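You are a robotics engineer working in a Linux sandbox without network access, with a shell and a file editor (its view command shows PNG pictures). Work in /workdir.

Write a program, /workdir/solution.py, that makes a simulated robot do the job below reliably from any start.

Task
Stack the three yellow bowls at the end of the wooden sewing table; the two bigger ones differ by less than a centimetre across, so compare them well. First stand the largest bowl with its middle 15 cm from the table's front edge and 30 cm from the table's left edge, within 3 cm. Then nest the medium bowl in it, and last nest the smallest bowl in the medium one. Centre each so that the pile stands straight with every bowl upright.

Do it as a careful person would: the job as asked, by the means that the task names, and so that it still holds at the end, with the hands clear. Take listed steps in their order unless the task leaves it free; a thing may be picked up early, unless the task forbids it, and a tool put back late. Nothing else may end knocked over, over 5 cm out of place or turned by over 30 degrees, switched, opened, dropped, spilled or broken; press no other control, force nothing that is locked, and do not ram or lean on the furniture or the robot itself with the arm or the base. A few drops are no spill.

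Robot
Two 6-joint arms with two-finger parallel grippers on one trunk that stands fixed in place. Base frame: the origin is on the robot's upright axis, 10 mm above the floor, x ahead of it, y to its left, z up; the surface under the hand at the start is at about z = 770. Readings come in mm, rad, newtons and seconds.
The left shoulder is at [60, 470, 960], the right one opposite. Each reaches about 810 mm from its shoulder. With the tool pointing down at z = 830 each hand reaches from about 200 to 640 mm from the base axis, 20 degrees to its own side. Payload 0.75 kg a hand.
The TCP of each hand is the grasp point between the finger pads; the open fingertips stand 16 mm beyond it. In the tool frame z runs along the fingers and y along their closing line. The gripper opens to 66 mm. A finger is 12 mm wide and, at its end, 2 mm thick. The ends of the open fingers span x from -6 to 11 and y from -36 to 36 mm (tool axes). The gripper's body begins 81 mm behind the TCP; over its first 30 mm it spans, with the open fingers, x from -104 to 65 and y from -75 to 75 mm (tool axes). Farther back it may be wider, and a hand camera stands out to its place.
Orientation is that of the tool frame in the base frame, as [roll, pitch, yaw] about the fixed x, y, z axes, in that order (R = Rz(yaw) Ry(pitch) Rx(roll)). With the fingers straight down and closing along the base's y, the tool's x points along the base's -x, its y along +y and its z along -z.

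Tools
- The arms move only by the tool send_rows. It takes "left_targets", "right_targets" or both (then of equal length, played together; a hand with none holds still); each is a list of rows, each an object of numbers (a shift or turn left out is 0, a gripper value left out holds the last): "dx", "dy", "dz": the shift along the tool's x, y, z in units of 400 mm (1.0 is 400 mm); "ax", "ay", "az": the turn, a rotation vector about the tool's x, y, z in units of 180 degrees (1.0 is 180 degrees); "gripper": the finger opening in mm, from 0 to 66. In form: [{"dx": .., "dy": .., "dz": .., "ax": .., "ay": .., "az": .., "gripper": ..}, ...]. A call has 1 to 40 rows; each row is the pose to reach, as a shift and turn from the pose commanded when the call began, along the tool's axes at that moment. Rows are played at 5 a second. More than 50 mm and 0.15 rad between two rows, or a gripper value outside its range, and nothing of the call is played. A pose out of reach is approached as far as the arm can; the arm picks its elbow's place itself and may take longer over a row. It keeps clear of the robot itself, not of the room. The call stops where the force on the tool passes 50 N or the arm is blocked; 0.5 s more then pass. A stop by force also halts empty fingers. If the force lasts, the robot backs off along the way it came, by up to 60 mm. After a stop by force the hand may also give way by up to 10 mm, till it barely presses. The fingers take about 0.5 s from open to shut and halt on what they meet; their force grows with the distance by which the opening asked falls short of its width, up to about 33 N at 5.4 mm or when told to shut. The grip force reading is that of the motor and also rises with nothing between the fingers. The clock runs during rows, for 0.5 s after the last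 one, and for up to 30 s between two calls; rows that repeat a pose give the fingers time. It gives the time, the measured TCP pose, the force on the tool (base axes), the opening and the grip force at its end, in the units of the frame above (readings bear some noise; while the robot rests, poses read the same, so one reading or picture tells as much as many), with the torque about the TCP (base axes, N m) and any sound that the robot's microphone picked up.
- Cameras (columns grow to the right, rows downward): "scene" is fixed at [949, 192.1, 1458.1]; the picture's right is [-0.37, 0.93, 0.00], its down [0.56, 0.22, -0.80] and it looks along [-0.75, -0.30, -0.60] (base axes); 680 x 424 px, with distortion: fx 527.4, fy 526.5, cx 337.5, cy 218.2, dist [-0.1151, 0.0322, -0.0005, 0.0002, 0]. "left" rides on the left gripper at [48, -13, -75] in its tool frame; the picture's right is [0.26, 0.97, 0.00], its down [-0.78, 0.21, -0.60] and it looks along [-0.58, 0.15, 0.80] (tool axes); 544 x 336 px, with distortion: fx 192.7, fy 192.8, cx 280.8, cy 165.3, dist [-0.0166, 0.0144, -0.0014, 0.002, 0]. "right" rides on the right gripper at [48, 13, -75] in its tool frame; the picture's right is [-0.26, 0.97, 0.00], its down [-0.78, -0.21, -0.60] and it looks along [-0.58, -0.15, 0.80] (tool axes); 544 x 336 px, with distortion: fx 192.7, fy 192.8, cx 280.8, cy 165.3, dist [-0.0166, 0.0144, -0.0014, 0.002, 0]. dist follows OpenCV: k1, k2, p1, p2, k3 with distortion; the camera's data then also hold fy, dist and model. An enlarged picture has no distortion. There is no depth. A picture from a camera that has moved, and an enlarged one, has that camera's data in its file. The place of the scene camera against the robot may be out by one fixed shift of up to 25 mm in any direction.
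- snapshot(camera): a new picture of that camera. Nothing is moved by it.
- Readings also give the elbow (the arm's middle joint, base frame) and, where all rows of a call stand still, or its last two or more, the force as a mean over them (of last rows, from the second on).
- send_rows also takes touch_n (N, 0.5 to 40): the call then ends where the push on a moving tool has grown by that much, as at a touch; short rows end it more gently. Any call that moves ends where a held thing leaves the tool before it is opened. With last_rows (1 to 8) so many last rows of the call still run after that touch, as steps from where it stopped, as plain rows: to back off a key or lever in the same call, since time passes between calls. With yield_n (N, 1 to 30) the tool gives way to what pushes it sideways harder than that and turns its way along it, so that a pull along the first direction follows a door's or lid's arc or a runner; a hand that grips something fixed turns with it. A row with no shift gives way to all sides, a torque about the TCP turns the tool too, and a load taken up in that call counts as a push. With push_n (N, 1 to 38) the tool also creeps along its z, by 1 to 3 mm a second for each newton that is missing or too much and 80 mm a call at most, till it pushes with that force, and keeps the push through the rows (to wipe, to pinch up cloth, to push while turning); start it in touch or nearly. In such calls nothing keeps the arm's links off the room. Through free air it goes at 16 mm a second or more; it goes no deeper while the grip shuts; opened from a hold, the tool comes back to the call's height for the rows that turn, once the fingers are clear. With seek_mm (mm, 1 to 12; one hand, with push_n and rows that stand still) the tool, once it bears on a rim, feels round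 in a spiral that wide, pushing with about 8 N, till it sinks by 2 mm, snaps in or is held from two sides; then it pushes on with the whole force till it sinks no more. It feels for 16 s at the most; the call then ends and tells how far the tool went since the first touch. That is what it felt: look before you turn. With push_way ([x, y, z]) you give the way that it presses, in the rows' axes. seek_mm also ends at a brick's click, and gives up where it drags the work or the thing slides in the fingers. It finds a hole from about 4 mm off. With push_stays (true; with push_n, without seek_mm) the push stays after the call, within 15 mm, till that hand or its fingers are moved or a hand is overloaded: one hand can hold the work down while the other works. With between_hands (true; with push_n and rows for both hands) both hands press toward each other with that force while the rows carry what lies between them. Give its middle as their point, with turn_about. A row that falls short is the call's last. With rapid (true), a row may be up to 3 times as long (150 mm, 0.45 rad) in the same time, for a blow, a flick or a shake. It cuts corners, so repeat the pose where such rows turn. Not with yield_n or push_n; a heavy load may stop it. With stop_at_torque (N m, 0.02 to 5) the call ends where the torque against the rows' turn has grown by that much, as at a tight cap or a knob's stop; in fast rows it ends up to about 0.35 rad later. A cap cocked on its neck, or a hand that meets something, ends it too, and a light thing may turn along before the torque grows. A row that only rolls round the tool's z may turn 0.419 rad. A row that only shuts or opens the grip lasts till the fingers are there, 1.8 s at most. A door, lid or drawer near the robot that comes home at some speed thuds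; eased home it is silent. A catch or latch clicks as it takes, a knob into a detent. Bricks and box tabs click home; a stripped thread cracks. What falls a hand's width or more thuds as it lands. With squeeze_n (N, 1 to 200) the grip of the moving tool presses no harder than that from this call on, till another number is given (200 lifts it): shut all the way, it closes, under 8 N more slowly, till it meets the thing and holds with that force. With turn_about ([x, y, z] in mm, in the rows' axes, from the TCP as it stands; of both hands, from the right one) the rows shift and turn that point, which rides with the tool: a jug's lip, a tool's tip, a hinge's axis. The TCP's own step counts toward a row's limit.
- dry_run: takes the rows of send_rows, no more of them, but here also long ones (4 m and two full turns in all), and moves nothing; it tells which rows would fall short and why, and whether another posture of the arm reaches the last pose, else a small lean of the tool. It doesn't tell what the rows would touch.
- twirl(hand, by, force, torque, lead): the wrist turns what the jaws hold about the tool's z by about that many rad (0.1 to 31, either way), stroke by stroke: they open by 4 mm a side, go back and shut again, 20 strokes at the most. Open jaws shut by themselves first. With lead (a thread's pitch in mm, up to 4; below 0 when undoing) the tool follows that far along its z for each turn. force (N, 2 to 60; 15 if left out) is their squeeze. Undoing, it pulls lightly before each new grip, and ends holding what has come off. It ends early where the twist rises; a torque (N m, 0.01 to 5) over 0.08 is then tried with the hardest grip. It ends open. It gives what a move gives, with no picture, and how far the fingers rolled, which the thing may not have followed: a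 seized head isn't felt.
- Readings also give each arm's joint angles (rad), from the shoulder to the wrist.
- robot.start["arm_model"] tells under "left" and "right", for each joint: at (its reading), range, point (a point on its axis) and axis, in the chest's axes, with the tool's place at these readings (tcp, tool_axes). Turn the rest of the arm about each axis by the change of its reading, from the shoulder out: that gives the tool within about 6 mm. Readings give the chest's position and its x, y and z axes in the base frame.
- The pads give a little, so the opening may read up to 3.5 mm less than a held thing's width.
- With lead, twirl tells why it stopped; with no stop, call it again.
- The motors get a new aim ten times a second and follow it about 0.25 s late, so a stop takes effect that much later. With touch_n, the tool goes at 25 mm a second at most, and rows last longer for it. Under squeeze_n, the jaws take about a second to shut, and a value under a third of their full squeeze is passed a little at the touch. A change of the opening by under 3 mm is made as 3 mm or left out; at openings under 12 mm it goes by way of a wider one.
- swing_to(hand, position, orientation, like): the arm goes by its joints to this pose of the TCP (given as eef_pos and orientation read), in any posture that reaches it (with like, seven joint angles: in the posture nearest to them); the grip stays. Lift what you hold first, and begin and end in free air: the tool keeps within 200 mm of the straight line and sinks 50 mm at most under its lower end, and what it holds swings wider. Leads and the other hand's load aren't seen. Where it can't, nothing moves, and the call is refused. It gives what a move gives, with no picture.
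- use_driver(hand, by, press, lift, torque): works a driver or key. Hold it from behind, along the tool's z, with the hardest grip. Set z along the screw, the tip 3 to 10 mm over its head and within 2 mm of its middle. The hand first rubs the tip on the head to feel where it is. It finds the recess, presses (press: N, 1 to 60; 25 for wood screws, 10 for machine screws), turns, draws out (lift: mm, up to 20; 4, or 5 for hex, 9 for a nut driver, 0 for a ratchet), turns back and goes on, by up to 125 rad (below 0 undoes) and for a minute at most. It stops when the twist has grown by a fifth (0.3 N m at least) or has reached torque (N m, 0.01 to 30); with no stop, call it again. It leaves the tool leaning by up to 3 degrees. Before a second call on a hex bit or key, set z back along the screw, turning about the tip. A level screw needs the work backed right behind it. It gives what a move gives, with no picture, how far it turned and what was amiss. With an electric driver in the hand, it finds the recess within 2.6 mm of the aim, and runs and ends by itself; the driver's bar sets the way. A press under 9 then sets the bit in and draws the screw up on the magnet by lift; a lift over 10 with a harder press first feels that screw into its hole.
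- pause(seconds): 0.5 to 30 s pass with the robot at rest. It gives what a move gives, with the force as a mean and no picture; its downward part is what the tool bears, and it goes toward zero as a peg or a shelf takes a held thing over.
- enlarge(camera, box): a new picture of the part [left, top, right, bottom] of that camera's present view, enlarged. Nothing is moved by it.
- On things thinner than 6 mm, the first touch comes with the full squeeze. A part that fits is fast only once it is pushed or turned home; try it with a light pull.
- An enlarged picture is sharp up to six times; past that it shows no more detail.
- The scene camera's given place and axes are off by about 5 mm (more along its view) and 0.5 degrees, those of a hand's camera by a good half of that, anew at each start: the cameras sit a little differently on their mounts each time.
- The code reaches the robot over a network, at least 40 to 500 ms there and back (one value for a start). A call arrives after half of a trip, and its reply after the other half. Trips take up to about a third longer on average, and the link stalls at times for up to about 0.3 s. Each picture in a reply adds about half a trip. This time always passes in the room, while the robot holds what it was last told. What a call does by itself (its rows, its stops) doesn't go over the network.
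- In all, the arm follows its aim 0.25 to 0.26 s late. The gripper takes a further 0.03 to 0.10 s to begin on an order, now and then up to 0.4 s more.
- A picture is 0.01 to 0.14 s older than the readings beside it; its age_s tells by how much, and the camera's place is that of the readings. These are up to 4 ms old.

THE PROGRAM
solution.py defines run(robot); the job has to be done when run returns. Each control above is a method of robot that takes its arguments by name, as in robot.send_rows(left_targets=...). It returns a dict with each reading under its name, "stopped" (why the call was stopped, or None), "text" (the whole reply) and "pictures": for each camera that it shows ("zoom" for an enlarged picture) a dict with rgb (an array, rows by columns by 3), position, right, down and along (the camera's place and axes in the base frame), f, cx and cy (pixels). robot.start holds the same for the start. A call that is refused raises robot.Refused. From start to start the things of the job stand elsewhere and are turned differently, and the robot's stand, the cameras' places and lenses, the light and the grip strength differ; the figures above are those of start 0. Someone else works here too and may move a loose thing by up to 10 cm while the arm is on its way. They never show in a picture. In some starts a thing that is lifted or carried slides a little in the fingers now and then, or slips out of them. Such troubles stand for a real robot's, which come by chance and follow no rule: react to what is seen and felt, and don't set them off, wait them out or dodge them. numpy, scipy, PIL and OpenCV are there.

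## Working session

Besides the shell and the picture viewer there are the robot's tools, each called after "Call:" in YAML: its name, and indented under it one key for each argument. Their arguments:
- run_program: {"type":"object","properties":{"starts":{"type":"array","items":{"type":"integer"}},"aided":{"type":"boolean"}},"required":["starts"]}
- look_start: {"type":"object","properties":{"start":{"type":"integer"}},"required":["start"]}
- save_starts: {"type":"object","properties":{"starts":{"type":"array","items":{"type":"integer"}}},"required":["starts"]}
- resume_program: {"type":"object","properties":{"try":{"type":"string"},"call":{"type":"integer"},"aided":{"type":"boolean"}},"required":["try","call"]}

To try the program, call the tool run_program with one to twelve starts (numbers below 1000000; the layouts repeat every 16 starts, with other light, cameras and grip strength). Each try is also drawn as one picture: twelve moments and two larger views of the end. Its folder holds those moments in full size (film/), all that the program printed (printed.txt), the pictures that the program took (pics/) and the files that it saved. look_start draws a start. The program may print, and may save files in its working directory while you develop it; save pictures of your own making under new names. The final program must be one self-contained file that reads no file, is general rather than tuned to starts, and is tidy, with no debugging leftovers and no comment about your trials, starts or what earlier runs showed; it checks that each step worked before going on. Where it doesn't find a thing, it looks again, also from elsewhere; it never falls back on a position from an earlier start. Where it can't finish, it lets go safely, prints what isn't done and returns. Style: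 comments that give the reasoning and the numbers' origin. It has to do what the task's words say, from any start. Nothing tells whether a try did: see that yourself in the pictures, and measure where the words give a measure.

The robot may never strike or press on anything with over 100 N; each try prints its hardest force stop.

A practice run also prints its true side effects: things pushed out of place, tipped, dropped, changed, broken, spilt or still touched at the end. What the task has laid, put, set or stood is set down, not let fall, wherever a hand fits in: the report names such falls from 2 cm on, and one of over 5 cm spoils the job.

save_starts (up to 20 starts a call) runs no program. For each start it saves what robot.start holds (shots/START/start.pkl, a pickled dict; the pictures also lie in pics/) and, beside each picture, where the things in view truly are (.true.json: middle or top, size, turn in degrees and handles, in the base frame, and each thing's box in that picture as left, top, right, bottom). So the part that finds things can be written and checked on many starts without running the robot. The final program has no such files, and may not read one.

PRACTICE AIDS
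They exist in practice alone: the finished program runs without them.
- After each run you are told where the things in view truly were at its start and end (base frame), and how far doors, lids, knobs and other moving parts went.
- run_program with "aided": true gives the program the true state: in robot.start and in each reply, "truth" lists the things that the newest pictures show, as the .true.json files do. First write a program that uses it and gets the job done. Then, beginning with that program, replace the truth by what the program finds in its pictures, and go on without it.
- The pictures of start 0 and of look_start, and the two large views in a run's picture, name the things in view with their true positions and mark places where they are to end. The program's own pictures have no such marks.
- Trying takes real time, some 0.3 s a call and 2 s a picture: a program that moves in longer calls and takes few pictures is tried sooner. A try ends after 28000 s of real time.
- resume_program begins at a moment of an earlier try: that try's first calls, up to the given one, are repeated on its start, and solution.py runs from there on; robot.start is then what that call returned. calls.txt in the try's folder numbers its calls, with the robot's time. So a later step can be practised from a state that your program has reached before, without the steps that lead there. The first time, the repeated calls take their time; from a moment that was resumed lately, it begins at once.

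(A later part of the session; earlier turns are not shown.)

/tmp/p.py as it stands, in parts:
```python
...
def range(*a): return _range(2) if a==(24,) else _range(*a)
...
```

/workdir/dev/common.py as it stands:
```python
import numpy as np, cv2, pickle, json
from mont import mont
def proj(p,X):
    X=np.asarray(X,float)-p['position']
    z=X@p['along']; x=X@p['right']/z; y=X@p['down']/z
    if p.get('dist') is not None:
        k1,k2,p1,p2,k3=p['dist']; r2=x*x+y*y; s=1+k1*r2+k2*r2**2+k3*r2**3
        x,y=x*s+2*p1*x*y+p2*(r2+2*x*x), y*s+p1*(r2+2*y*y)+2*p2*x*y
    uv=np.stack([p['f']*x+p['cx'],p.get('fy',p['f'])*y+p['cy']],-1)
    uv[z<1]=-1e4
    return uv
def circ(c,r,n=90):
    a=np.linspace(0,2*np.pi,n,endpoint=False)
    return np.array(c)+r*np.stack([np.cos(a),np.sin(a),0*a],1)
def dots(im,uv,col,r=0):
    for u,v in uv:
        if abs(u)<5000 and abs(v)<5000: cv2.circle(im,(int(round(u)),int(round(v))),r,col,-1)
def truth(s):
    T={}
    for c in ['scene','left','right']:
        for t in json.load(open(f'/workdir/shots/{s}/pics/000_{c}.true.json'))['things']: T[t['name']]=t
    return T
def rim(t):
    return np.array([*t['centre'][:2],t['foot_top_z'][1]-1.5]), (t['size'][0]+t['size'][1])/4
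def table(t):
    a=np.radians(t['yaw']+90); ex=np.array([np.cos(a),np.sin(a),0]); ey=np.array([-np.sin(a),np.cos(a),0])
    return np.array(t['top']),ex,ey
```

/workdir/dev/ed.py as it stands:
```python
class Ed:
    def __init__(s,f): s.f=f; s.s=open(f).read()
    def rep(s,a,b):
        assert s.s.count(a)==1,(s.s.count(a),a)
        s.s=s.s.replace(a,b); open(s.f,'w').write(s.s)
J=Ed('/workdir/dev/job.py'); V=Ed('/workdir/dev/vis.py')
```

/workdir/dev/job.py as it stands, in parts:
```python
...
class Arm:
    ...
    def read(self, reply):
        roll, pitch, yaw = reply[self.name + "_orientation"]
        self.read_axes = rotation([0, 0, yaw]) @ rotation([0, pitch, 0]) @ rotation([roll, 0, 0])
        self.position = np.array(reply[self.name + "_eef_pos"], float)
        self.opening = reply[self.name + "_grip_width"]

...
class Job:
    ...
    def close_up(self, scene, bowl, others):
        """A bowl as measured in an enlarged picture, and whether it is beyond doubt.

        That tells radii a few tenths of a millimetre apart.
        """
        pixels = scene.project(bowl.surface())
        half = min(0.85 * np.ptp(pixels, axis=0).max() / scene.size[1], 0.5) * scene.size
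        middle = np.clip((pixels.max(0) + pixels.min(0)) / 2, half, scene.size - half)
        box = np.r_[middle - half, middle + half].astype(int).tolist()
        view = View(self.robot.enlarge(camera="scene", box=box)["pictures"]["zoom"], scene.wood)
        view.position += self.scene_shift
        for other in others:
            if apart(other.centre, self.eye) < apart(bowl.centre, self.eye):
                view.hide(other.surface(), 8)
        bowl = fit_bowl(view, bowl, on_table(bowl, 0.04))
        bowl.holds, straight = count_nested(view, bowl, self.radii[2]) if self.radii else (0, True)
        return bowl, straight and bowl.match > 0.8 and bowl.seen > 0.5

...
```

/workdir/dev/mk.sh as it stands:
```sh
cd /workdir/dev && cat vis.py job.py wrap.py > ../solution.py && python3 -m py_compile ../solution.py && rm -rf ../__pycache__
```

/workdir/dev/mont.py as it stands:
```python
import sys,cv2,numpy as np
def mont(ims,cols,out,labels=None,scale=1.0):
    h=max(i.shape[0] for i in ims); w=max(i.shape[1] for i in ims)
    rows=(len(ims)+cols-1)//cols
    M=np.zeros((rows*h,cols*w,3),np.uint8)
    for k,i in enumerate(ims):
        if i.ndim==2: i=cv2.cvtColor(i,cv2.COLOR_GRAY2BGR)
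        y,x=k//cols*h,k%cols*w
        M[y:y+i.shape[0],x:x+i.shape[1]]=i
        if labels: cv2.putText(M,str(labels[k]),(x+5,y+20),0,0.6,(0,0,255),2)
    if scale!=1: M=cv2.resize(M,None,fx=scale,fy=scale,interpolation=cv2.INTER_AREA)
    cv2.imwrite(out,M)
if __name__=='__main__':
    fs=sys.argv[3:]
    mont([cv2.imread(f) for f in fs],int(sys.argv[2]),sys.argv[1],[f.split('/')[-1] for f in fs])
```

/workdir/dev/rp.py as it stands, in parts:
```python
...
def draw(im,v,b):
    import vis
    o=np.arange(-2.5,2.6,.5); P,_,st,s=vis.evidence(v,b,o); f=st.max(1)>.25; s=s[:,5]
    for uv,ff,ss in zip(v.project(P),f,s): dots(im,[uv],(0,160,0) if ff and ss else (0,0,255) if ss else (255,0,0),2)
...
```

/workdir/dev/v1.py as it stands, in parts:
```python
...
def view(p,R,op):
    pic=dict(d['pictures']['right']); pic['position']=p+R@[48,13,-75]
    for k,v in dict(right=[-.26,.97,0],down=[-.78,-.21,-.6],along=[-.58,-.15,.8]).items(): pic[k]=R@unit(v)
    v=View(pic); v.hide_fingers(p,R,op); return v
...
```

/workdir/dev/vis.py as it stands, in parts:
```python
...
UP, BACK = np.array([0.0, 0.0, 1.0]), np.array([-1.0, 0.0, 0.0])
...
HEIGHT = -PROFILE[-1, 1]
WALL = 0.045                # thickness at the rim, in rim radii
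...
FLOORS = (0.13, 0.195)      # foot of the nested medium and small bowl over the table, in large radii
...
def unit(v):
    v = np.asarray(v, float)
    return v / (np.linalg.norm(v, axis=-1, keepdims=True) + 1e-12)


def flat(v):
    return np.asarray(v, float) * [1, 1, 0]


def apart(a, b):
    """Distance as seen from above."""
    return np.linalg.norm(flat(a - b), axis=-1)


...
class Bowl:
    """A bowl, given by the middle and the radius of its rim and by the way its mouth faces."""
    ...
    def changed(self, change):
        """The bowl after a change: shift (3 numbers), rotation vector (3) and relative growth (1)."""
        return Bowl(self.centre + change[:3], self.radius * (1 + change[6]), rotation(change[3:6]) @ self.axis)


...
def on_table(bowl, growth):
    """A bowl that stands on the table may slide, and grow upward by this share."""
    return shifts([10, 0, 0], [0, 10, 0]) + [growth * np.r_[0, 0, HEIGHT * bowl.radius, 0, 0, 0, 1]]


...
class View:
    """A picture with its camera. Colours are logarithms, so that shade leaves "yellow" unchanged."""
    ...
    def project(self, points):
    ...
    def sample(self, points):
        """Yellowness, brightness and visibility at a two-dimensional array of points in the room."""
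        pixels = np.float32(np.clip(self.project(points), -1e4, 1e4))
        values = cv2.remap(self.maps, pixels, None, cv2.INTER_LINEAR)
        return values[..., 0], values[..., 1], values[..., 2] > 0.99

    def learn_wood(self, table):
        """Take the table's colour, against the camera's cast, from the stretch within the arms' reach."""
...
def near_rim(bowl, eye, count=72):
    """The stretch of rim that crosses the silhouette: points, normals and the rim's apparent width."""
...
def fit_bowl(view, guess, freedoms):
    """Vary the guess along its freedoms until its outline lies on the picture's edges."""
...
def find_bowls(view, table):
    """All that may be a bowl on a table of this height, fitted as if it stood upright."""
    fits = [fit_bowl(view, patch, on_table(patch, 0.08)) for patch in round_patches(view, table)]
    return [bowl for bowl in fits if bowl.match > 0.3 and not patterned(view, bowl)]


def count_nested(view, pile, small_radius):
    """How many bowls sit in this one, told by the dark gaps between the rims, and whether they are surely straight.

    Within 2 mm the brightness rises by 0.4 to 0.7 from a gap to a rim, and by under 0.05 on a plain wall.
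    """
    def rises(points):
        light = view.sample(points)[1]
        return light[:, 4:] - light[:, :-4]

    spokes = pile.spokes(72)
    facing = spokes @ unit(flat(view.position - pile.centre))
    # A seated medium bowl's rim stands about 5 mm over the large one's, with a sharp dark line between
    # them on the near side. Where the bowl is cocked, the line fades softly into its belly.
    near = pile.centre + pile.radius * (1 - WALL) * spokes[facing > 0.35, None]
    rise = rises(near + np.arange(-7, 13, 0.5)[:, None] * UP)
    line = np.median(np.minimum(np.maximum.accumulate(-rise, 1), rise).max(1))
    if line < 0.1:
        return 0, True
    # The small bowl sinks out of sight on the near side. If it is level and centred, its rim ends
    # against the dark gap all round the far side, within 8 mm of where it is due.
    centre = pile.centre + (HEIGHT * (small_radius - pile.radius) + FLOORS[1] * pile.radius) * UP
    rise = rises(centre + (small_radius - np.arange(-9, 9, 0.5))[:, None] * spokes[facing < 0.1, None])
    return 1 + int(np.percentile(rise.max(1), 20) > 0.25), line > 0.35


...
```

View /workdir/dev/a.png

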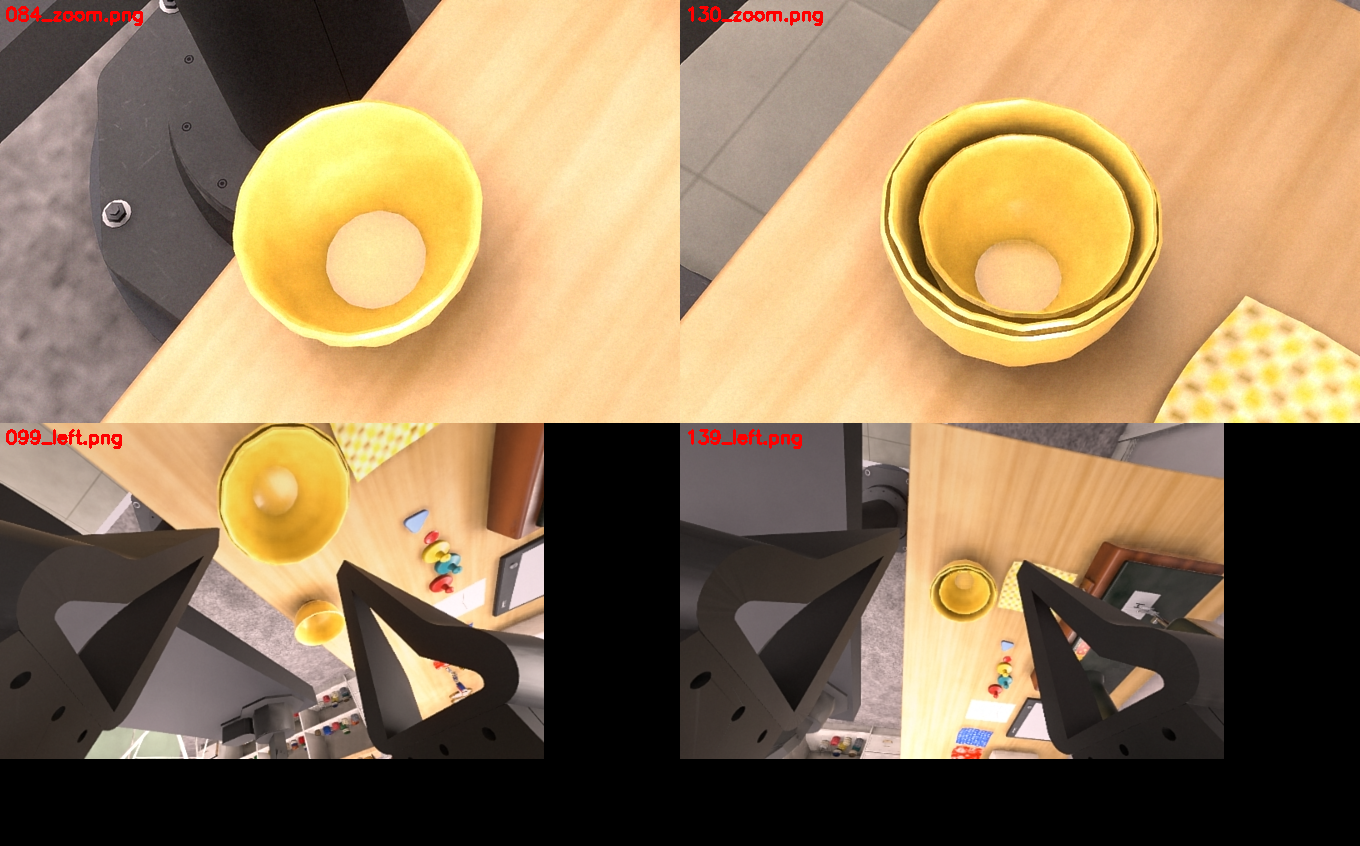

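```bash
cd /workdir/dev && cat > zs.py <<'E'
# cache of fits on every zoom of whole runs
import glob,json,os,pickle,cv2,numpy as np,sys,vis
from multiprocessing import Pool
G=pickle.load(open('/workdir/dev/goals.pkl','rb'))
def pic(f): return dict(json.load(open(f[:-3]+'json')),rgb=cv2.imread(f)[...,::-1].copy())
def one(d):
    c='/tmp/zs_'+os.path.basename(d)
    if os.path.exists(c): return pickle.load(open(c,'rb'))
    g=G[int(d.split('start')[-1])%16][0]; o=[]; found=None
    for f in sorted(glob.glob(d+'/pics/*_scene.png')+glob.glob(d+'/pics/*_zoom.png')):
        if 'scene' in f: sf=f; found=None; continue
        if found is None:
            s=vis.View(pic(sf)); s.learn_wood(g[2]); found=vis.find_bowls(s,g[2])
        v=vis.View(pic(f),s.wood)
        if not found: continue
        b=min(found,key=lambda b:np.linalg.norm(v.project(b.middle)-v.size/2)); b=vis.fit_bowl(v,b,vis.on_table(b,.04))
        o.append(dict(f=f,wood=s.wood,b=(b.centre,b.radius),m=b.match,n=len(found),atgoal=vis.apart(b.centre,g)<60,el=np.degrees(np.arcsin(vis.unit(v.position-b.centre)[2]))))
    pickle.dump(o,open(c,'wb')); return o
def load(runs):
    with Pool(2) as P: return sum(P.map(one,[d for r in runs for d in sorted(glob.glob(f'/workdir/runs/{int(r):03d}_*'))]),[])
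E
cat > t26.py <<'E'
from zs import *
from vis import *
from mont import mont
Z=load([10,11,17,19,30,33,24,28])
def old(view,pile):
    spokes = pile.spokes(72); facing = spokes @ unit(flat(view.position - pile.centre))
    near = pile.centre + pile.radius * (1 - WALL) * spokes[facing > 0.35, None]
    light = view.sample(near + np.arange(-7, 13, 0.5)[:, None] * UP)[1]
    step=light[:,4:]-light[:,:-4]
    return np.median(np.minimum(np.maximum.accumulate(-step,1),step).max(1))
def new(lo,hi,k):
  def f(view,pile):
    P,N,_=near_rim(pile,view.position)
    light = view.sample(P[:,None]-np.arange(lo,hi,.5)[:,None]*N[:,None])[1]
    step=light[:,k:]-light[:,:-k]
    return np.median(np.minimum(np.maximum.accumulate(-step,1),step).max(1))
  return f
def lab(z):
    r=int(z['f'].split('/')[3][:3])
    return 0 if not z['atgoal'] else 'c' if r in(24,28) else max(0,3-z['n'])
nm=lambda z:z['f'].split('/')[3][1:3]+':'+z['f'].split('/')[3][9:]+':'+z['f'][-12:-9]
if __name__=='__main__':
  M={'old':old,'n-7..11':new(-7,11,4),'n-9..13':new(-9,13,4),'k3':new(-9,13,3)}; o={}
  for z in Z:
    v=View(pic(z['f']),z['wood'])
    for k,f in M.items(): o.setdefault((k,str(lab(z))),[]).append((round(float(f(v,Bowl(*z['b']))),2),nm(z),round(z['el'])))
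  for k,v in sorted(o.items()):
    v.sort(); print(k,len(v),v[-4:] if k[1]=='0' else [v[0],v[-1]] if k[1]=='c' else [x[0] for x in v[:9]]+[v[0][1:],v[8][1:],v[len(v)//2][0]])
  print(np.percentile([z['el'] for z in Z],[0,50,100]))
E
time python3 t26.py
```

```text
Traceback (most recent call last):
  File "/workdir/dev/t26.py", line 26, in <module>
    for k,f in M.items(): o.setdefault((k,str(lab(z))),[]).append((round(float(f(v,Bowl(*z['b']))),2),nm(z),round(z['el'])))
                                                                               ~^^^^^^^^^^^^^^^^^
  File "/workdir/dev/t26.py", line 14, in f
    light = view.sample(P[:,None]-np.arange(lo,hi,.5)[:,None]*N[:,None])[1]
            ~~~~~~~~~~~^^^^^^^^^^^^^^^^^^^^^^^^^^^^^^^^^^^^^^^^^^^^^^^^^
  File "/workdir/dev/vis.py", line 185, in sample
    values = cv2.remap(self.maps, pixels, None, cv2.INTER_LINEAR)
cv2.error: OpenCV(4.12.0) /io/opencv/modules/imgproc/src/imgwarp.cpp:1703: error: (-215:Assertion failed) !_map1.empty() in function 'remap'


real	0m42.778s
user	1m14.573s
sys	0m5.035s
```

```bash
cd /workdir/dev && python3 - <<'E'
import glob,json,pickle,numpy as np
G=pickle.load(open('goals.pkl','rb')); o=[]
for f in glob.glob('/workdir/shots/*/start.pkl'):
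    s=int(f.split('/')[3]); p=np.array(pickle.load(open(f,'rb'))['pictures']['scene']['position']); d=p-G[s%16][0]-[0,0,87]
    o.append((round(np.degrees(np.arcsin(d[2]/np.linalg.norm(d)))),s,round(np.linalg.norm(d))))
o.sort(); print(len(o),o[:6],o[len(o)//2],o[-14:], max(x[2] for x in o))
E
python3 - <<'E'
s=open('t26.py').read()
s=s.replace("    P,N,_=near_rim(pile,view.position)\n","""    spokes = pile.spokes(72); spokes=spokes[spokes @ unit(flat(view.position - pile.centre))>.35]
    P=pile.centre+pile.radius*(1-WALL)*spokes; N=unit(np.cross(np.cross(UP,spokes),unit(view.position-P)))
""")
open('t26.py','w').write(s)
E
python3 t26.py
```

```text
116 [(36, 15, 1195), (36, 29, 1185), (37, 32, 846), (37, 35, 1231), (37, 505, 867), (38, 8, 878)] (49, 51, 835) [(58, 17, 886), (58, 24, 906), (58, 510, 893), (59, 6, 912), (59, 16, 879), (59, 34, 886), (59, 37, 879), (59, 40, 887), (59, 56, 893), (59, 506, 895), (59, 516, 893), (61, 14, 890), (62, 49, 879), (62, 58, 899)] 1574
('k3', '0') 648 [(0.72, '10:0:089', 45), (0.76, '11:14:095', 57), (0.76, '33:160:099', 55), (0.78, '11:14:127', 57)]
('k3', '1') 51 [0.42, 0.43, 0.43, 0.5, 0.5, 0.51, 0.51, 0.52, 0.52, ('33:164:113', 46), ('33:163:095', 59), 0.65]
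('k3', '2') 41 [0.45, 0.49, 0.52, 0.53, 0.56, 0.57, 0.58, 0.58, 0.58, ('33:164:149', 46), ('33:163:200', 58), 0.68]
('k3', 'c') 31 [(0.25, '28:28:191', 39), (0.78, '24:28:239', 42)]
('n-7..11', '0') 648 [(0.81, '33:169:084', 49), (0.83, '11:14:095', 57), (0.84, '11:14:127', 57), (0.84, '33:160:099', 55)]
('n-7..11', '1') 51 [0.49, 0.5, 0.5, 0.54, 0.54, 0.55, 0.56, 0.58, 0.58, ('33:164:113', 46), ('33:161:101', 52), 0.72]
('n-7..11', '2') 41 [0.45, 0.46, 0.46, 0.46, 0.47, 0.51, 0.52, 0.57, 0.58, ('33:163:130', 58), ('17:68:119', 45), 0.74]
('n-7..11', 'c') 31 [(0.32, '28:28:229', 39), (0.82, '24:28:239', 42)]
('n-9..13', '0') 648 [(0.81, '33:169:084', 49), (0.83, '11:14:095', 57), (0.84, '11:14:127', 57), (0.84, '33:160:099', 55)]
('n-9..13', '1') 51 [0.49, 0.5, 0.5, 0.54, 0.54, 0.55, 0.56, 0.58, 0.58, ('33:164:113', 46), ('33:161:101', 52), 0.72]
('n-9..13', '2') 41 [0.51, 0.53, 0.57, 0.58, 0.62, 0.63, 0.63, 0.64, 0.65, ('33:164:149', 46), ('33:162:137', 46), 0.75]
('n-9..13', 'c') 31 [(0.32, '28:28:229', 39), (0.82, '24:28:239', 42)]
('old', '0') 648 [(0.62, '10:3:124', 41), (0.64, '19:23:118', 38), (0.64, '33:167:101', 42), (0.66, '10:2:103', 45)]
('old', '1') 51 [0.31, 0.33, 0.33, 0.34, 0.34, 0.35, 0.39, 0.4, 0.41, ('33:163:090', 59), ('33:161:101', 52), 0.5]
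('old', '2') 41 [0.01, 0.01, 0.02, 0.02, 0.02, 0.31, 0.35, 0.37, 0.41, ('33:163:179', 58), ('19:20:120', 52), 0.49]
('old', 'c') 31 [(0.13, '24:28:083', 41), (0.75, '24:28:239', 42)]
[28.58537714 46.039124   73.75060348]
```

```bash
cd /workdir/dev && cat > t27.py <<'E'
from t26 import *
from rp import draw
f=new(-10,14,4); A=[]; ims=[]
def small(view,pile):
    r=.762*pile.radius; spokes = pile.spokes(72); facing = spokes @ unit(flat(view.position - pile.centre))
    centre = pile.centre + (HEIGHT * (r - pile.radius) + FLOORS[1] * pile.radius) * UP
    light=view.sample(centre + (r - np.arange(-9, 9, 0.5))[:, None] * spokes[facing < 0.1, None])[1]
    return np.percentile((light[:,4:]-light[:,:-4]).max(1),20)
for z in Z:
    v=View(pic(z['f']),z['wood']); b=Bowl(*z['b']); A.append((round(float(f(v,b)),2),round(float(small(v,b)),2),nm(z),z['n'],round(float(z['m']),2)))
    if nm(z) in('33:163:130','33:163:090','33:164:149','28:28:229'):
        im=cv2.imread(z['f']); draw(im,v,b); ims.append(im[60:,130:550])
A.sort(); print([a for a in A if .035<a[0]<.5]); B=sorted((a[1],a[2]) for a in A if a[0]>.3); print([b for b in B if .07<b[0]<.42],len(B))
mont(ims,4,'a.png',scale=.8)
E
python3 t27.py
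```

```text
[(0.04, 0.0, '10:3:005', 5, 0.97), (0.04, 0.0, '10:3:017', 5, 0.97), (0.04, 0.0, '10:3:030', 3, 0.97), (0.04, 0.0, '10:4:018', 3, 0.98), (0.04, 0.0, '11:11:025', 3, 0.94), (0.04, 0.0, '11:11:055', 3, 0.93), (0.04, -0.0, '11:9:005', 3, 0.99), (0.04, 0.0, '11:9:017', 3, 0.99), (0.04, 0.0, '11:9:029', 3, 0.99), (0.04, 0.0, '11:9:059', 3, 0.97), (0.04, 0.0, '11:9:092', 3, 0.96), (0.04, 0.0, '17:46:005', 3, 0.99), (0.04, 0.0, '17:46:023', 4, 0.99), (0.04, 0.0, '17:46:051', 3, 0.97), (0.04, 0.0, '17:46:053', 3, 0.84), (0.04, 0.0, '19:18:024', 3, 1.0), (0.04, 0.0, '19:18:053', 3, 1.0), (0.04, 0.0, '19:18:054', 3, 1.0), (0.04, 0.0, '19:18:055', 3, 1.0), (0.04, 0.0, '19:19:006', 3, 1.0), (0.04, 0.0, '19:19:007', 3, 1.0), (0.04, 0.0, '19:19:024', 3, 1.0), (0.04, 0.0, '19:20:053', 3, 1.0), (0.04, -0.0, '19:24:005', 3, 0.97), (0.04, -0.0, '19:24:022', 3, 0.97), (0.04, -0.0, '19:24:035', 3, 1.0), (0.04, 0.0, '24:28:147', 2, 0.89), (0.04, 0.0, '30:19:007', 3, 1.0), (0.04, 0.0, '30:19:023', 3, 1.0), (0.04, 0.0, '30:19:036', 3, 1.0), (0.04, 0.0, '30:19:063', 3, 0.99), (0.04, 0.0, '33:165:005', 4, 1.0), (0.04, 0.0, '33:165:021', 4, 1.0), (0.04, -0.0, '33:168:007', 3, 1.0), (0.04, -0.0, '33:168:028', 3, 1.0), (0.04, -0.0, '33:168:055', 3, 1.0), (0.04, -0.0, '33:168:056', 3, 1.0), (0.04, -0.0, '33:168:088', 2, 1.0), (0.04, 0.0, '33:169:008', 4, 0.99), (0.04, 0.0, '33:169:029', 4, 0.99), (0.04, 0.0, '33:169:052', 3, 1.0), (0.04, 0.01, '10:0:005', 3, 0.98), (0.04, 0.01, '10:0:017', 3, 0.98), (0.04, 0.01, '10:0:048', 5, 0.99), (0.04, 0.01, '10:0:050', 5, 0.99), (0.04, 0.01, '10:0:088', 4, 0.99), (0.04, 0.01, '10:2:029', 4, 0.91), (0.04, 0.01, '10:4:006', 3, 0.99), (0.04, 0.01, '10:5:006', 3, 0.97), (0.04, 0.01, '10:5:019', 3, 1.0), (0.04, 0.01, '10:5:021', 3, 0.97), (0.04, 0.01,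 '10:5:068', 3, 0.99), (0.04, 0.01, '10:5:109', 2, 0.99), (0.04, 0.01, '11:10:006', 3, 0.94), (0.04, 0.01, '11:10:027', 3, 1.0), (0.04, 0.01, '11:10:089', 2, 1.0), (0.04, 0.01, '11:13:007', 3, 0.94), (0.04, 0.01, '11:13:019', 3, 0.89), (0.04, 0.01, '11:14:018', 3, 1.0), (0.04, 0.01, '11:15:031', 3, 0.89), (0.04, 0.01, '11:15:177', 2, 0.8), (0.04, 0.01, '11:7:005', 3, 0.98), (0.04, 0.01, '17:28:100', 2, 1.0), (0.04, 0.01, '17:46:007', 3, 0.95), (0.04, 0.01, '17:46:025', 4, 0.97), (0.04, 0.01, '17:46:087', 2, 0.83), (0.04, 0.01, '17:68:005', 3, 1.0), (0.04, 0.01, '17:68:024', 3, 1.0), (0.04, 0.01, '17:68:051', 3, 1.0), (0.04, 0.01, '17:68:087', 2, 0.99), (0.04, 0.01, '19:17:005', 3, 0.97), (0.04, 0.01, '19:17:023', 3, 0.97), (0.04, 0.01, '19:17:048', 3, 1.0), (0.04, 0.01, '19:18:005', 3, 1.0), (0.04, 0.01, '19:21:006', 3, 0.9), (0.04, 0.01, '19:21:023', 3, 0.93), (0.04, 0.01, '19:21:024', 3, 0.9), (0.04, 0.01, '19:21:039', 3, 0.95), (0.04, 0.01, '19:21:040', 3, 0.93), (0.04, 0.01, '19:21:041', 3, 0.99), (0.04, 0.01, '19:21:052', 3, 0.98), (0.04, 0.01, '19:21:065', 3, 0.99), (0.04, 0.01, '19:21:078', 3, 0.93), (0.04, 0.01, '24:28:177', 3, 1.0), (0.04, 0.01, '24:28:240', 3, 0.88), (0.04, 0.01, '24:28:265', 2, 0.86), (0.04, 0.01, '30:21:006', 3, 0.89), (0.04, 0.01, '30:21:023', 3, 0.94), (0.04, 0.01, '30:21:024', 3, 0.91), (0.04, 0.01, '30:21:054', 3, 0.97), (0.04, 0.01, '30:92:006', 3, 0.96), (0.04, 0.01, '30:92:007', 3, 0.96), (0.04, 0.01, '30:92:035', 4, 0.97), (0.04, 0.01, '30:92:036', 4, 0.97), (0.04, 0.01, '30:92:066', 3, 0.94), (0.04, 0.01, '33:160:005', 3, 0.94), (0.04, 0.01, '33:160:068', 3, 0.95), (0.04, 0.01, '33:161:005', 3, 1.0), (0.04, 0.01, '33:161:027', 3, 0.99), (0.04, 0.01, '33:162:005', 3, 0.94), (0.04, 0.01, '33:162:055', 3, 1.0), (0.04, 0.01, '33:163:005',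 3, 1.0), (0.04, 0.01, '33:163:006', 3, 1.0), (0.04, 0.01, '33:163:022', 3, 0.99), (0.04, 0.01, '33:163:052', 3, 1.0), (0.04, 0.01, '33:163:084', 2, 1.0), (0.04, 0.01, '33:164:053', 3, 0.96), (0.04, 0.01, '33:164:055', 3, 0.99), (0.04, 0.01, '33:164:076', 3, 0.99), (0.04, 0.01, '33:165:066', 3, 1.0), (0.04, 0.01, '33:165:067', 3, 0.96), (0.04, 0.01, '33:165:125', 2, 1.0), (0.04, 0.01, '33:167:007', 3, 0.95), (0.04, 0.01, '33:167:024', 3, 0.96), (0.04, 0.01, '33:167:042', 5, 0.93), (0.04, 0.01, '33:169:031', 4, 0.99), (0.04, 0.01, '33:169:085', 3, 0.99), (0.04, 0.02, '11:10:025', 3, 0.92), (0.04, 0.02, '11:13:005', 3, 1.0), (0.04, 0.02, '11:13:047', 3, 1.0), (0.04, 0.02, '11:14:060', 3, 1.0), (0.04, 0.02, '11:14:061', 3, 1.0), (0.04, 0.02, '33:161:040', 3, 1.0), (0.05, 0.0, '10:4:050', 3, 0.98), (0.05, 0.0, '10:4:091', 2, 0.98), (0.05, 0.0, '11:9:030', 3, 1.0), (0.05, 0.0, '11:9:093', 3, 0.88), (0.05, 0.0, '11:9:127', 2, 0.87), (0.05, 0.0, '11:9:147', 2, 0.88), (0.05, 0.0, '17:68:007', 3, 0.99), (0.05, 0.0, '17:68:025', 3, 1.0), (0.05, 0.0, '30:19:005', 3, 1.0), (0.05, 0.0, '33:165:027', 4, 1.0), (0.05, -0.0, '33:168:005', 3, 1.0), (0.05, 0.0, '33:168:021', 3, 1.0), (0.05, -0.0, '33:168:026', 3, 1.0), (0.05, -0.0, '33:168:054', 3, 1.0), (0.05, 0.0, '33:169:025', 4, 0.99), (0.05, 0.01, '10:2:006', 3, 0.95), (0.05, 0.01, '10:2:019', 3, 0.97), (0.05, 0.01, '10:2:031', 4, 0.93), (0.05, 0.01, '10:2:064', 3, 0.87), (0.05, 0.01, '10:2:102', 3, 0.84), (0.05, 0.01, '10:5:005', 3, 1.0), (0.05, 0.01, '10:5:007', 3, 0.99), (0.05, 0.01, '10:5:032', 3, 1.0), (0.05, 0.01, '10:5:034', 3, 0.98), (0.05, 0.01, '10:5:066', 3, 1.0), (0.05, 0.01, '10:5:067', 3, 0.99), (0.05, 0.01, '11:10:007', 3, 1.0), (0.05, 0.01, '11:10:057', 3, 0.89), (0.05, 0.01, '11:12:006', 3, 1.0), (0.05, 0.01, '11:12:047',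 3, 1.0), (0.05, 0.01, '11:12:098', 3, 1.0), (0.05, 0.01, '11:12:117', 3, 1.0), (0.05, 0.01, '11:12:147', 3, 1.0), (0.05, 0.01, '11:13:049', 3, 0.99), (0.05, 0.01, '11:6:005', 3, 1.0), (0.05, 0.01, '11:6:043', 3, 1.0), (0.05, 0.01, '11:6:054', 3, 1.0), (0.05, 0.01, '11:6:071', 3, 1.0), (0.05, 0.01, '11:6:080', 3, 1.0), (0.05, 0.01, '11:6:107', 3, 1.0), (0.05, 0.01, '11:6:117', 3, 1.0), (0.05, 0.01, '11:6:125', 3, 1.0), (0.05, 0.01, '11:6:134', 3, 1.0), (0.05, 0.01, '11:6:140', 3, 1.0), (0.05, 0.01, '11:6:159', 3, 1.0), (0.05, 0.01, '11:6:163', 3, 1.0), (0.05, 0.01, '11:7:007', 3, 1.0), (0.05, 0.01, '11:7:019', 3, 1.0), (0.05, 0.01, '11:7:049', 3, 1.0), (0.05, 0.01, '11:7:080', 2, 1.0), (0.05, 0.01, '17:28:055', 3, 0.89), (0.05, 0.01, '17:28:088', 2, 0.88), (0.05, 0.01, '17:68:053', 3, 1.0), (0.05, 0.01, '24:28:211', 2, 0.71), (0.05, 0.01, '30:92:005', 3, 0.94), (0.05, 0.01, '30:92:022', 3, 0.96), (0.05, 0.01, '30:92:024', 3, 0.97), (0.05, 0.01, '30:92:065', 3, 0.95), (0.05, 0.01, '30:92:067', 3, 0.82), (0.05, 0.01, '33:160:021', 3, 0.98), (0.05, 0.01, '33:160:026', 3, 0.96), (0.05, 0.01, '33:160:039', 3, 0.94), (0.05, 0.01, '33:160:067', 3, 0.96), (0.05, 0.01, '33:160:069', 3, 0.99), (0.05, 0.01, '33:160:100', 2, 1.0), (0.05, 0.01, '33:160:126', 2, 1.0), (0.05, 0.01, '33:161:021', 3, 1.0), (0.05, 0.01, '33:162:006', 3, 0.83), (0.05, 0.01, '33:162:022', 3, 0.83), (0.05, 0.01, '33:163:027', 3, 1.0), (0.05, 0.01, '33:164:007', 3, 0.97), (0.05, 0.01, '33:164:023', 3, 0.98), (0.05, 0.01, '33:164:028', 3, 0.97), (0.05, 0.01, '33:164:108', 2, 0.99), (0.05, 0.01, '33:165:006', 4, 1.0), (0.05, 0.01, '33:165:022', 4, 1.0), (0.05, 0.01, '33:165:040', 5, 0.94), (0.05, 0.01, '33:165:100', 2, 1.0), (0.05, 0.01, '33:167:029', 3, 0.94), (0.05, 0.02, '11:14:005', 3, 1.0), (0.06, 0.0, '10:4:007',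 3, 0.98), (0.06, 0.0, '10:4:019', 3, 0.98), (0.06, 0.0, '11:9:007', 3, 1.0), (0.06, 0.0, '11:9:019', 3, 1.0), (0.06, 0.0, '11:9:060', 3, 0.87), (0.06, 0.0, '17:28:025', 3, 1.0), (0.06, 0.01, '10:5:020', 3, 1.0), (0.06, 0.01, '11:12:018', 3, 1.0), (0.06, 0.01, '11:12:070', 3, 1.0), (0.06, 0.01, '11:14:017', 3, 1.0), (0.06, 0.01, '11:6:018', 3, 1.0), (0.06, 0.01, '11:6:038', 3, 1.0), (0.06, 0.01, '11:6:062', 3, 1.0), (0.06, 0.01, '11:6:089', 3, 1.0), (0.06, 0.01, '11:6:098', 3, 1.0), (0.06, 0.01, '11:6:151', 3, 1.0), (0.06, 0.01, '17:28:007', 3, 1.0), (0.06, 0.01, '19:17:080', 3, 0.99), (0.06, 0.01, '24:28:203', 2, 0.72), (0.06, 0.01, '24:28:207', 2, 0.72), (0.06, 0.01, '30:92:099', 2, 0.82), (0.06, 0.01, '33:160:007', 3, 0.99), (0.06, 0.01, '33:160:023', 3, 0.98), (0.06, 0.01, '33:160:040', 3, 0.99), (0.06, 0.01, '33:161:022', 3, 1.0), (0.06, 0.01, '33:161:068', 3, 0.99), (0.06, 0.01, '33:161:100', 2, 0.99), (0.06, 0.01, '33:162:027', 3, 0.83), (0.06, 0.02, '11:13:018', 3, 0.86), (0.06, 0.02, '11:13:081', 2, 0.99), (0.06, 0.02, '11:14:031', 3, 1.0), (0.07, 0.01, '11:13:006', 3, 0.85), (0.07, 0.01, '19:17:025', 3, 1.0), (0.07, 0.01, '19:17:050', 3, 0.99), (0.07, 0.01, '19:17:114', 2, 0.99), (0.07, 0.01, '33:160:028', 3, 0.98), (0.07, 0.01, '33:161:006', 3, 1.0), (0.07, 0.01, '33:161:028', 3, 1.0), (0.07, 0.02, '11:14:062', 3, 1.0), (0.08, 0.01, '19:17:006', 3, 0.99), (0.08, 0.02, '11:14:096', 2, 1.0), (0.09, 0.01, '10:0:019', 3, 0.85), (0.09, 0.02, '11:14:007', 3, 1.0), (0.09, 0.02, '11:14:019', 3, 1.0), (0.09, 0.02, '11:14:032', 3, 1.0), (0.1, 0.0, '11:8:088', 2, 0.77), (0.1, 0.01, '33:161:041', 3, 0.94), (0.1, 0.03, '33:169:006', 4, 0.58), (0.1, 0.05, '33:169:023', 4, 0.57), (0.11, 0.01, '10:0:007', 3, 0.83), (0.19, 0.01, '24:28:082', 2, 0.82), (0.21, 0.01, '24:28:116',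 2, 0.82), (0.21, 0.01, '28:28:085', 2, 0.82), (0.32, 0.01, '28:28:229', 2, 0.87), (0.33, 0.01, '28:28:191', 2, 0.86), (0.33, 0.01, '28:28:336', 2, 0.87), (0.34, 0.0, '28:28:122', 2, 0.87), (0.34, 0.0, '28:28:346', 2, 0.87), (0.34, 0.01, '28:28:153', 2, 0.87), (0.34, 0.01, '28:28:158', 2, 0.87), (0.34, 0.01, '28:28:201', 2, 0.88), (0.34, 0.01, '28:28:239', 2, 0.86), (0.34, 0.01, '28:28:305', 2, 0.87), (0.35, 0.0, '28:28:234', 2, 0.87), (0.35, 0.0, '28:28:271', 2, 0.87), (0.35, 0.01, '28:28:117', 2, 0.87), (0.35, 0.01, '28:28:196', 2, 0.86), (0.35, 0.01, '28:28:310', 2, 0.88), (0.35, 0.01, '28:28:341', 2, 0.87), (0.36, 0.0, '28:28:163', 2, 0.87), (0.36, 0.01, '24:28:178', 3, 0.85), (0.36, 0.01, '28:28:128', 2, 0.87), (0.36, 0.01, '28:28:266', 2, 0.87), (0.36, 0.01, '28:28:300', 2, 0.88), (0.37, 0.01, '28:28:276', 2, 0.88), (0.41, 0.01, '28:28:095', 2, 0.85), (0.42, 0.01, '24:28:083', 2, 0.81), (0.42, 0.01, '24:28:117', 2, 0.85), (0.42, 0.01, '28:28:084', 2, 0.82), (0.42, 0.01, '28:28:090', 2, 0.81), (0.49, 0.01, '33:164:113', 2, 0.93)]
[] 134
```

View /workdir/dev/a.png

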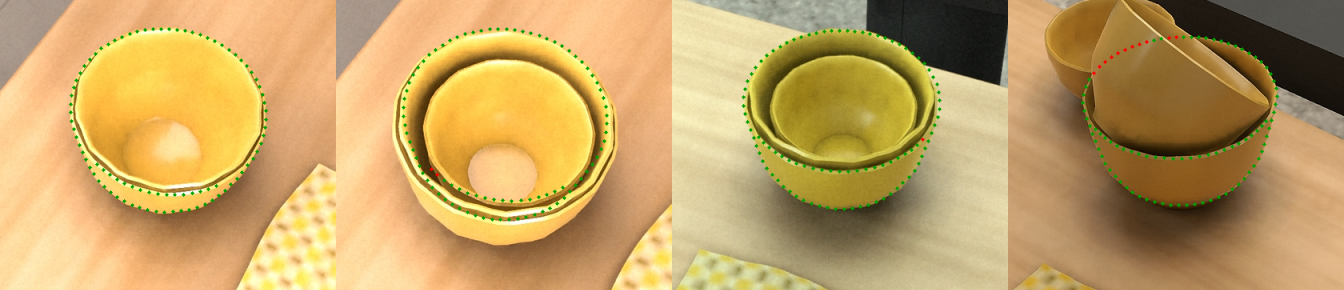

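```bash
cd /workdir/dev && cat > t28.py <<'E'
from t26 import *
def one2(z):
    v=View(pic(z['f']),z['wood']); b=Bowl(*z['b']); o=[]
    for g in (0,.1,-.1):
        # grown about the far rim
        x=b.changed(on_table(b,g)[2]); x.centre+=(g*b.radius*1.5)*unit(flat(v.position-b.centre))*SH
        x=fit_bowl(v,x,on_table(x,.04)); o.append((x.radius/b.radius,x.match,x.score))
    return np.array(o), new(-9,13,4)(v,b)
SH=float(sys.argv[1])
Z=[z for i,z in enumerate(Z) if nm(z)[:2] not in('24','28') and z['m']>.75 and (z['atgoal'] or i%3==0)]
with Pool(2) as P: R=P.map(one2,Z)
np.set_printoptions(precision=2,suppress=True)
for k in (1,2):
    bad=[(nm(z),r[0,1:],r[k]) for z,(r,l) in zip(Z,R) if abs(r[k,0]-r[0,0])>.015]
    print(k,len(Z),len(bad)); [print('  ',*b) for b in bad[:7]]
E
python3 t28.py 0
```

```text
1 327 7
   33:163:130 [0.8 0.5] [1.09 1.   0.51]
   33:163:153 [0.8 0.5] [1.09 0.98 0.51]
   33:163:179 [0.92 0.47] [1.09 0.98 0.51]
   33:163:200 [0.8 0.5] [1.09 0.99 0.52]
   33:163:221 [0.94 0.47] [1.09 0.98 0.52]
   33:168:119 [0.82 0.56] [1.05 0.97 0.58]
   33:168:123 [0.83 0.57] [1.06 0.97 0.59]
2 327 7
   19:16:119 [0.98 0.57] [0.97 0.78 0.51]
   33:163:130 [0.8 0.5] [1.   0.93 0.44]
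   33:163:153 [0.8 0.5] [0.99 0.94 0.43]
   33:163:200 [0.8 0.5] [0.99 0.92 0.43]
   33:167:123 [1.   0.62] [0.88 0.77 0.42]
   33:168:119 [0.82 0.56] [0.98 0.84 0.5 ]
   33:168:123 [0.83 0.57] [0.99 0.88 0.5 ]
```

```bash
cd /workdir/dev && python3 - <<'E'
from ed import *
J.rep('''        bowl = fit_bowl(view, bowl, on_table(bowl, 0.04))
''','''        # Close in from outside, since the inner rims of a pile look much like an outline, too.
        bowl = bowl.changed(on_table(bowl, 0.1)[2])
        for _ in range(2):
            bowl = fit_bowl(view, bowl, on_table(bowl, 0.04))
''')
V.rep('''    near = pile.centre + pile.radius * (1 - WALL) * spokes[facing > 0.35, None]
    rise = rises(near + np.arange(-7, 13, 0.5)[:, None] * UP)
''','''    near = pile.centre + pile.radius * (1 - WALL) * spokes[facing > 0.35, None]
    inward = unit(np.cross(view.position - near, np.cross(UP, near - pile.centre)))
    rise = rises(near + np.arange(-9, 13, 0.5)[:, None] * inward)
''')
V.rep("if line < 0.1:","if line < 0.25:")
V.rep("line > 0.35","line > 0.45")
V.rep("rises by 0.4 to 0.7 from a gap to a rim, and by under 0.05 on a plain wall.","rises by 0.5 or more from a gap to a rim, and by up to 0.1 on a plain wall.")
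s=open('zs.py').read()
s=s.replace("b=vis.fit_bowl(v,b,vis.on_table(b,.04))","b0=vis.fit_bowl(v,b,vis.on_table(b,.04)); b=b.changed(vis.on_table(b,.1)[2]); b=vis.fit_bowl(v,b,vis.on_table(b,.04)); b=vis.fit_bowl(v,b,vis.on_table(b,.04))").replace("m=b.match,","m=b.match,r0=b0.radius,m0=b0.match,").replace('/tmp/zs_','/tmp/zt_')
open('zs.py','w').write(s)
E
cat > t29.py <<'E'
from t26 import *
print([(nm(z),round(z['b'][1]/z['r0'],2),round(float(z['m0']),2),round(float(z['m']),2)) for z in Z if abs(z['b'][1]/z['r0']-1)>.012 and max(z['m'],z['m0'])>.6 and nm(z)[:2] not in('24','28')])
o={}; L=[]
for z in Z:
    if nm(z)[:2] in('24','28') or z['m']<.8: continue
    o.setdefault(nm(z)[:-4],[]).append(z['b'][1]); L.append(new(-9,13,4)(View(pic(z['f']),z['wood']),Bowl(*z['b'])))
print(np.sort([sorted(v[:3])[2]/sorted(v[:3])[1] for v in o.values()]).round(3)[[0,1,2,20,-2,-1]]); L=np.sort(L).round(2); print(L[L<.25][-4:],L[L>.25][:4])
E
python3 t29.py
```

```text
[('33:163:130', 1.09, 0.93, 1.0), ('33:163:153', 1.09, 0.93, 0.98), ('33:163:179', 1.09, 0.94, 1.0), ('33:163:200', 1.09, 0.93, 0.98), ('33:163:221', 1.09, 0.94, 0.98), ('33:168:119', 1.05, 0.83, 0.98), ('33:168:123', 1.06, 0.86, 0.97)]
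[1.039 1.042 1.043 1.05  1.058 1.059]
[0.07 0.07 0.08 0.11] [0.49 0.49 0.5  0.51]
```

```bash
cd /workdir/dev && sh mk.sh
```

```text
(no output)
```

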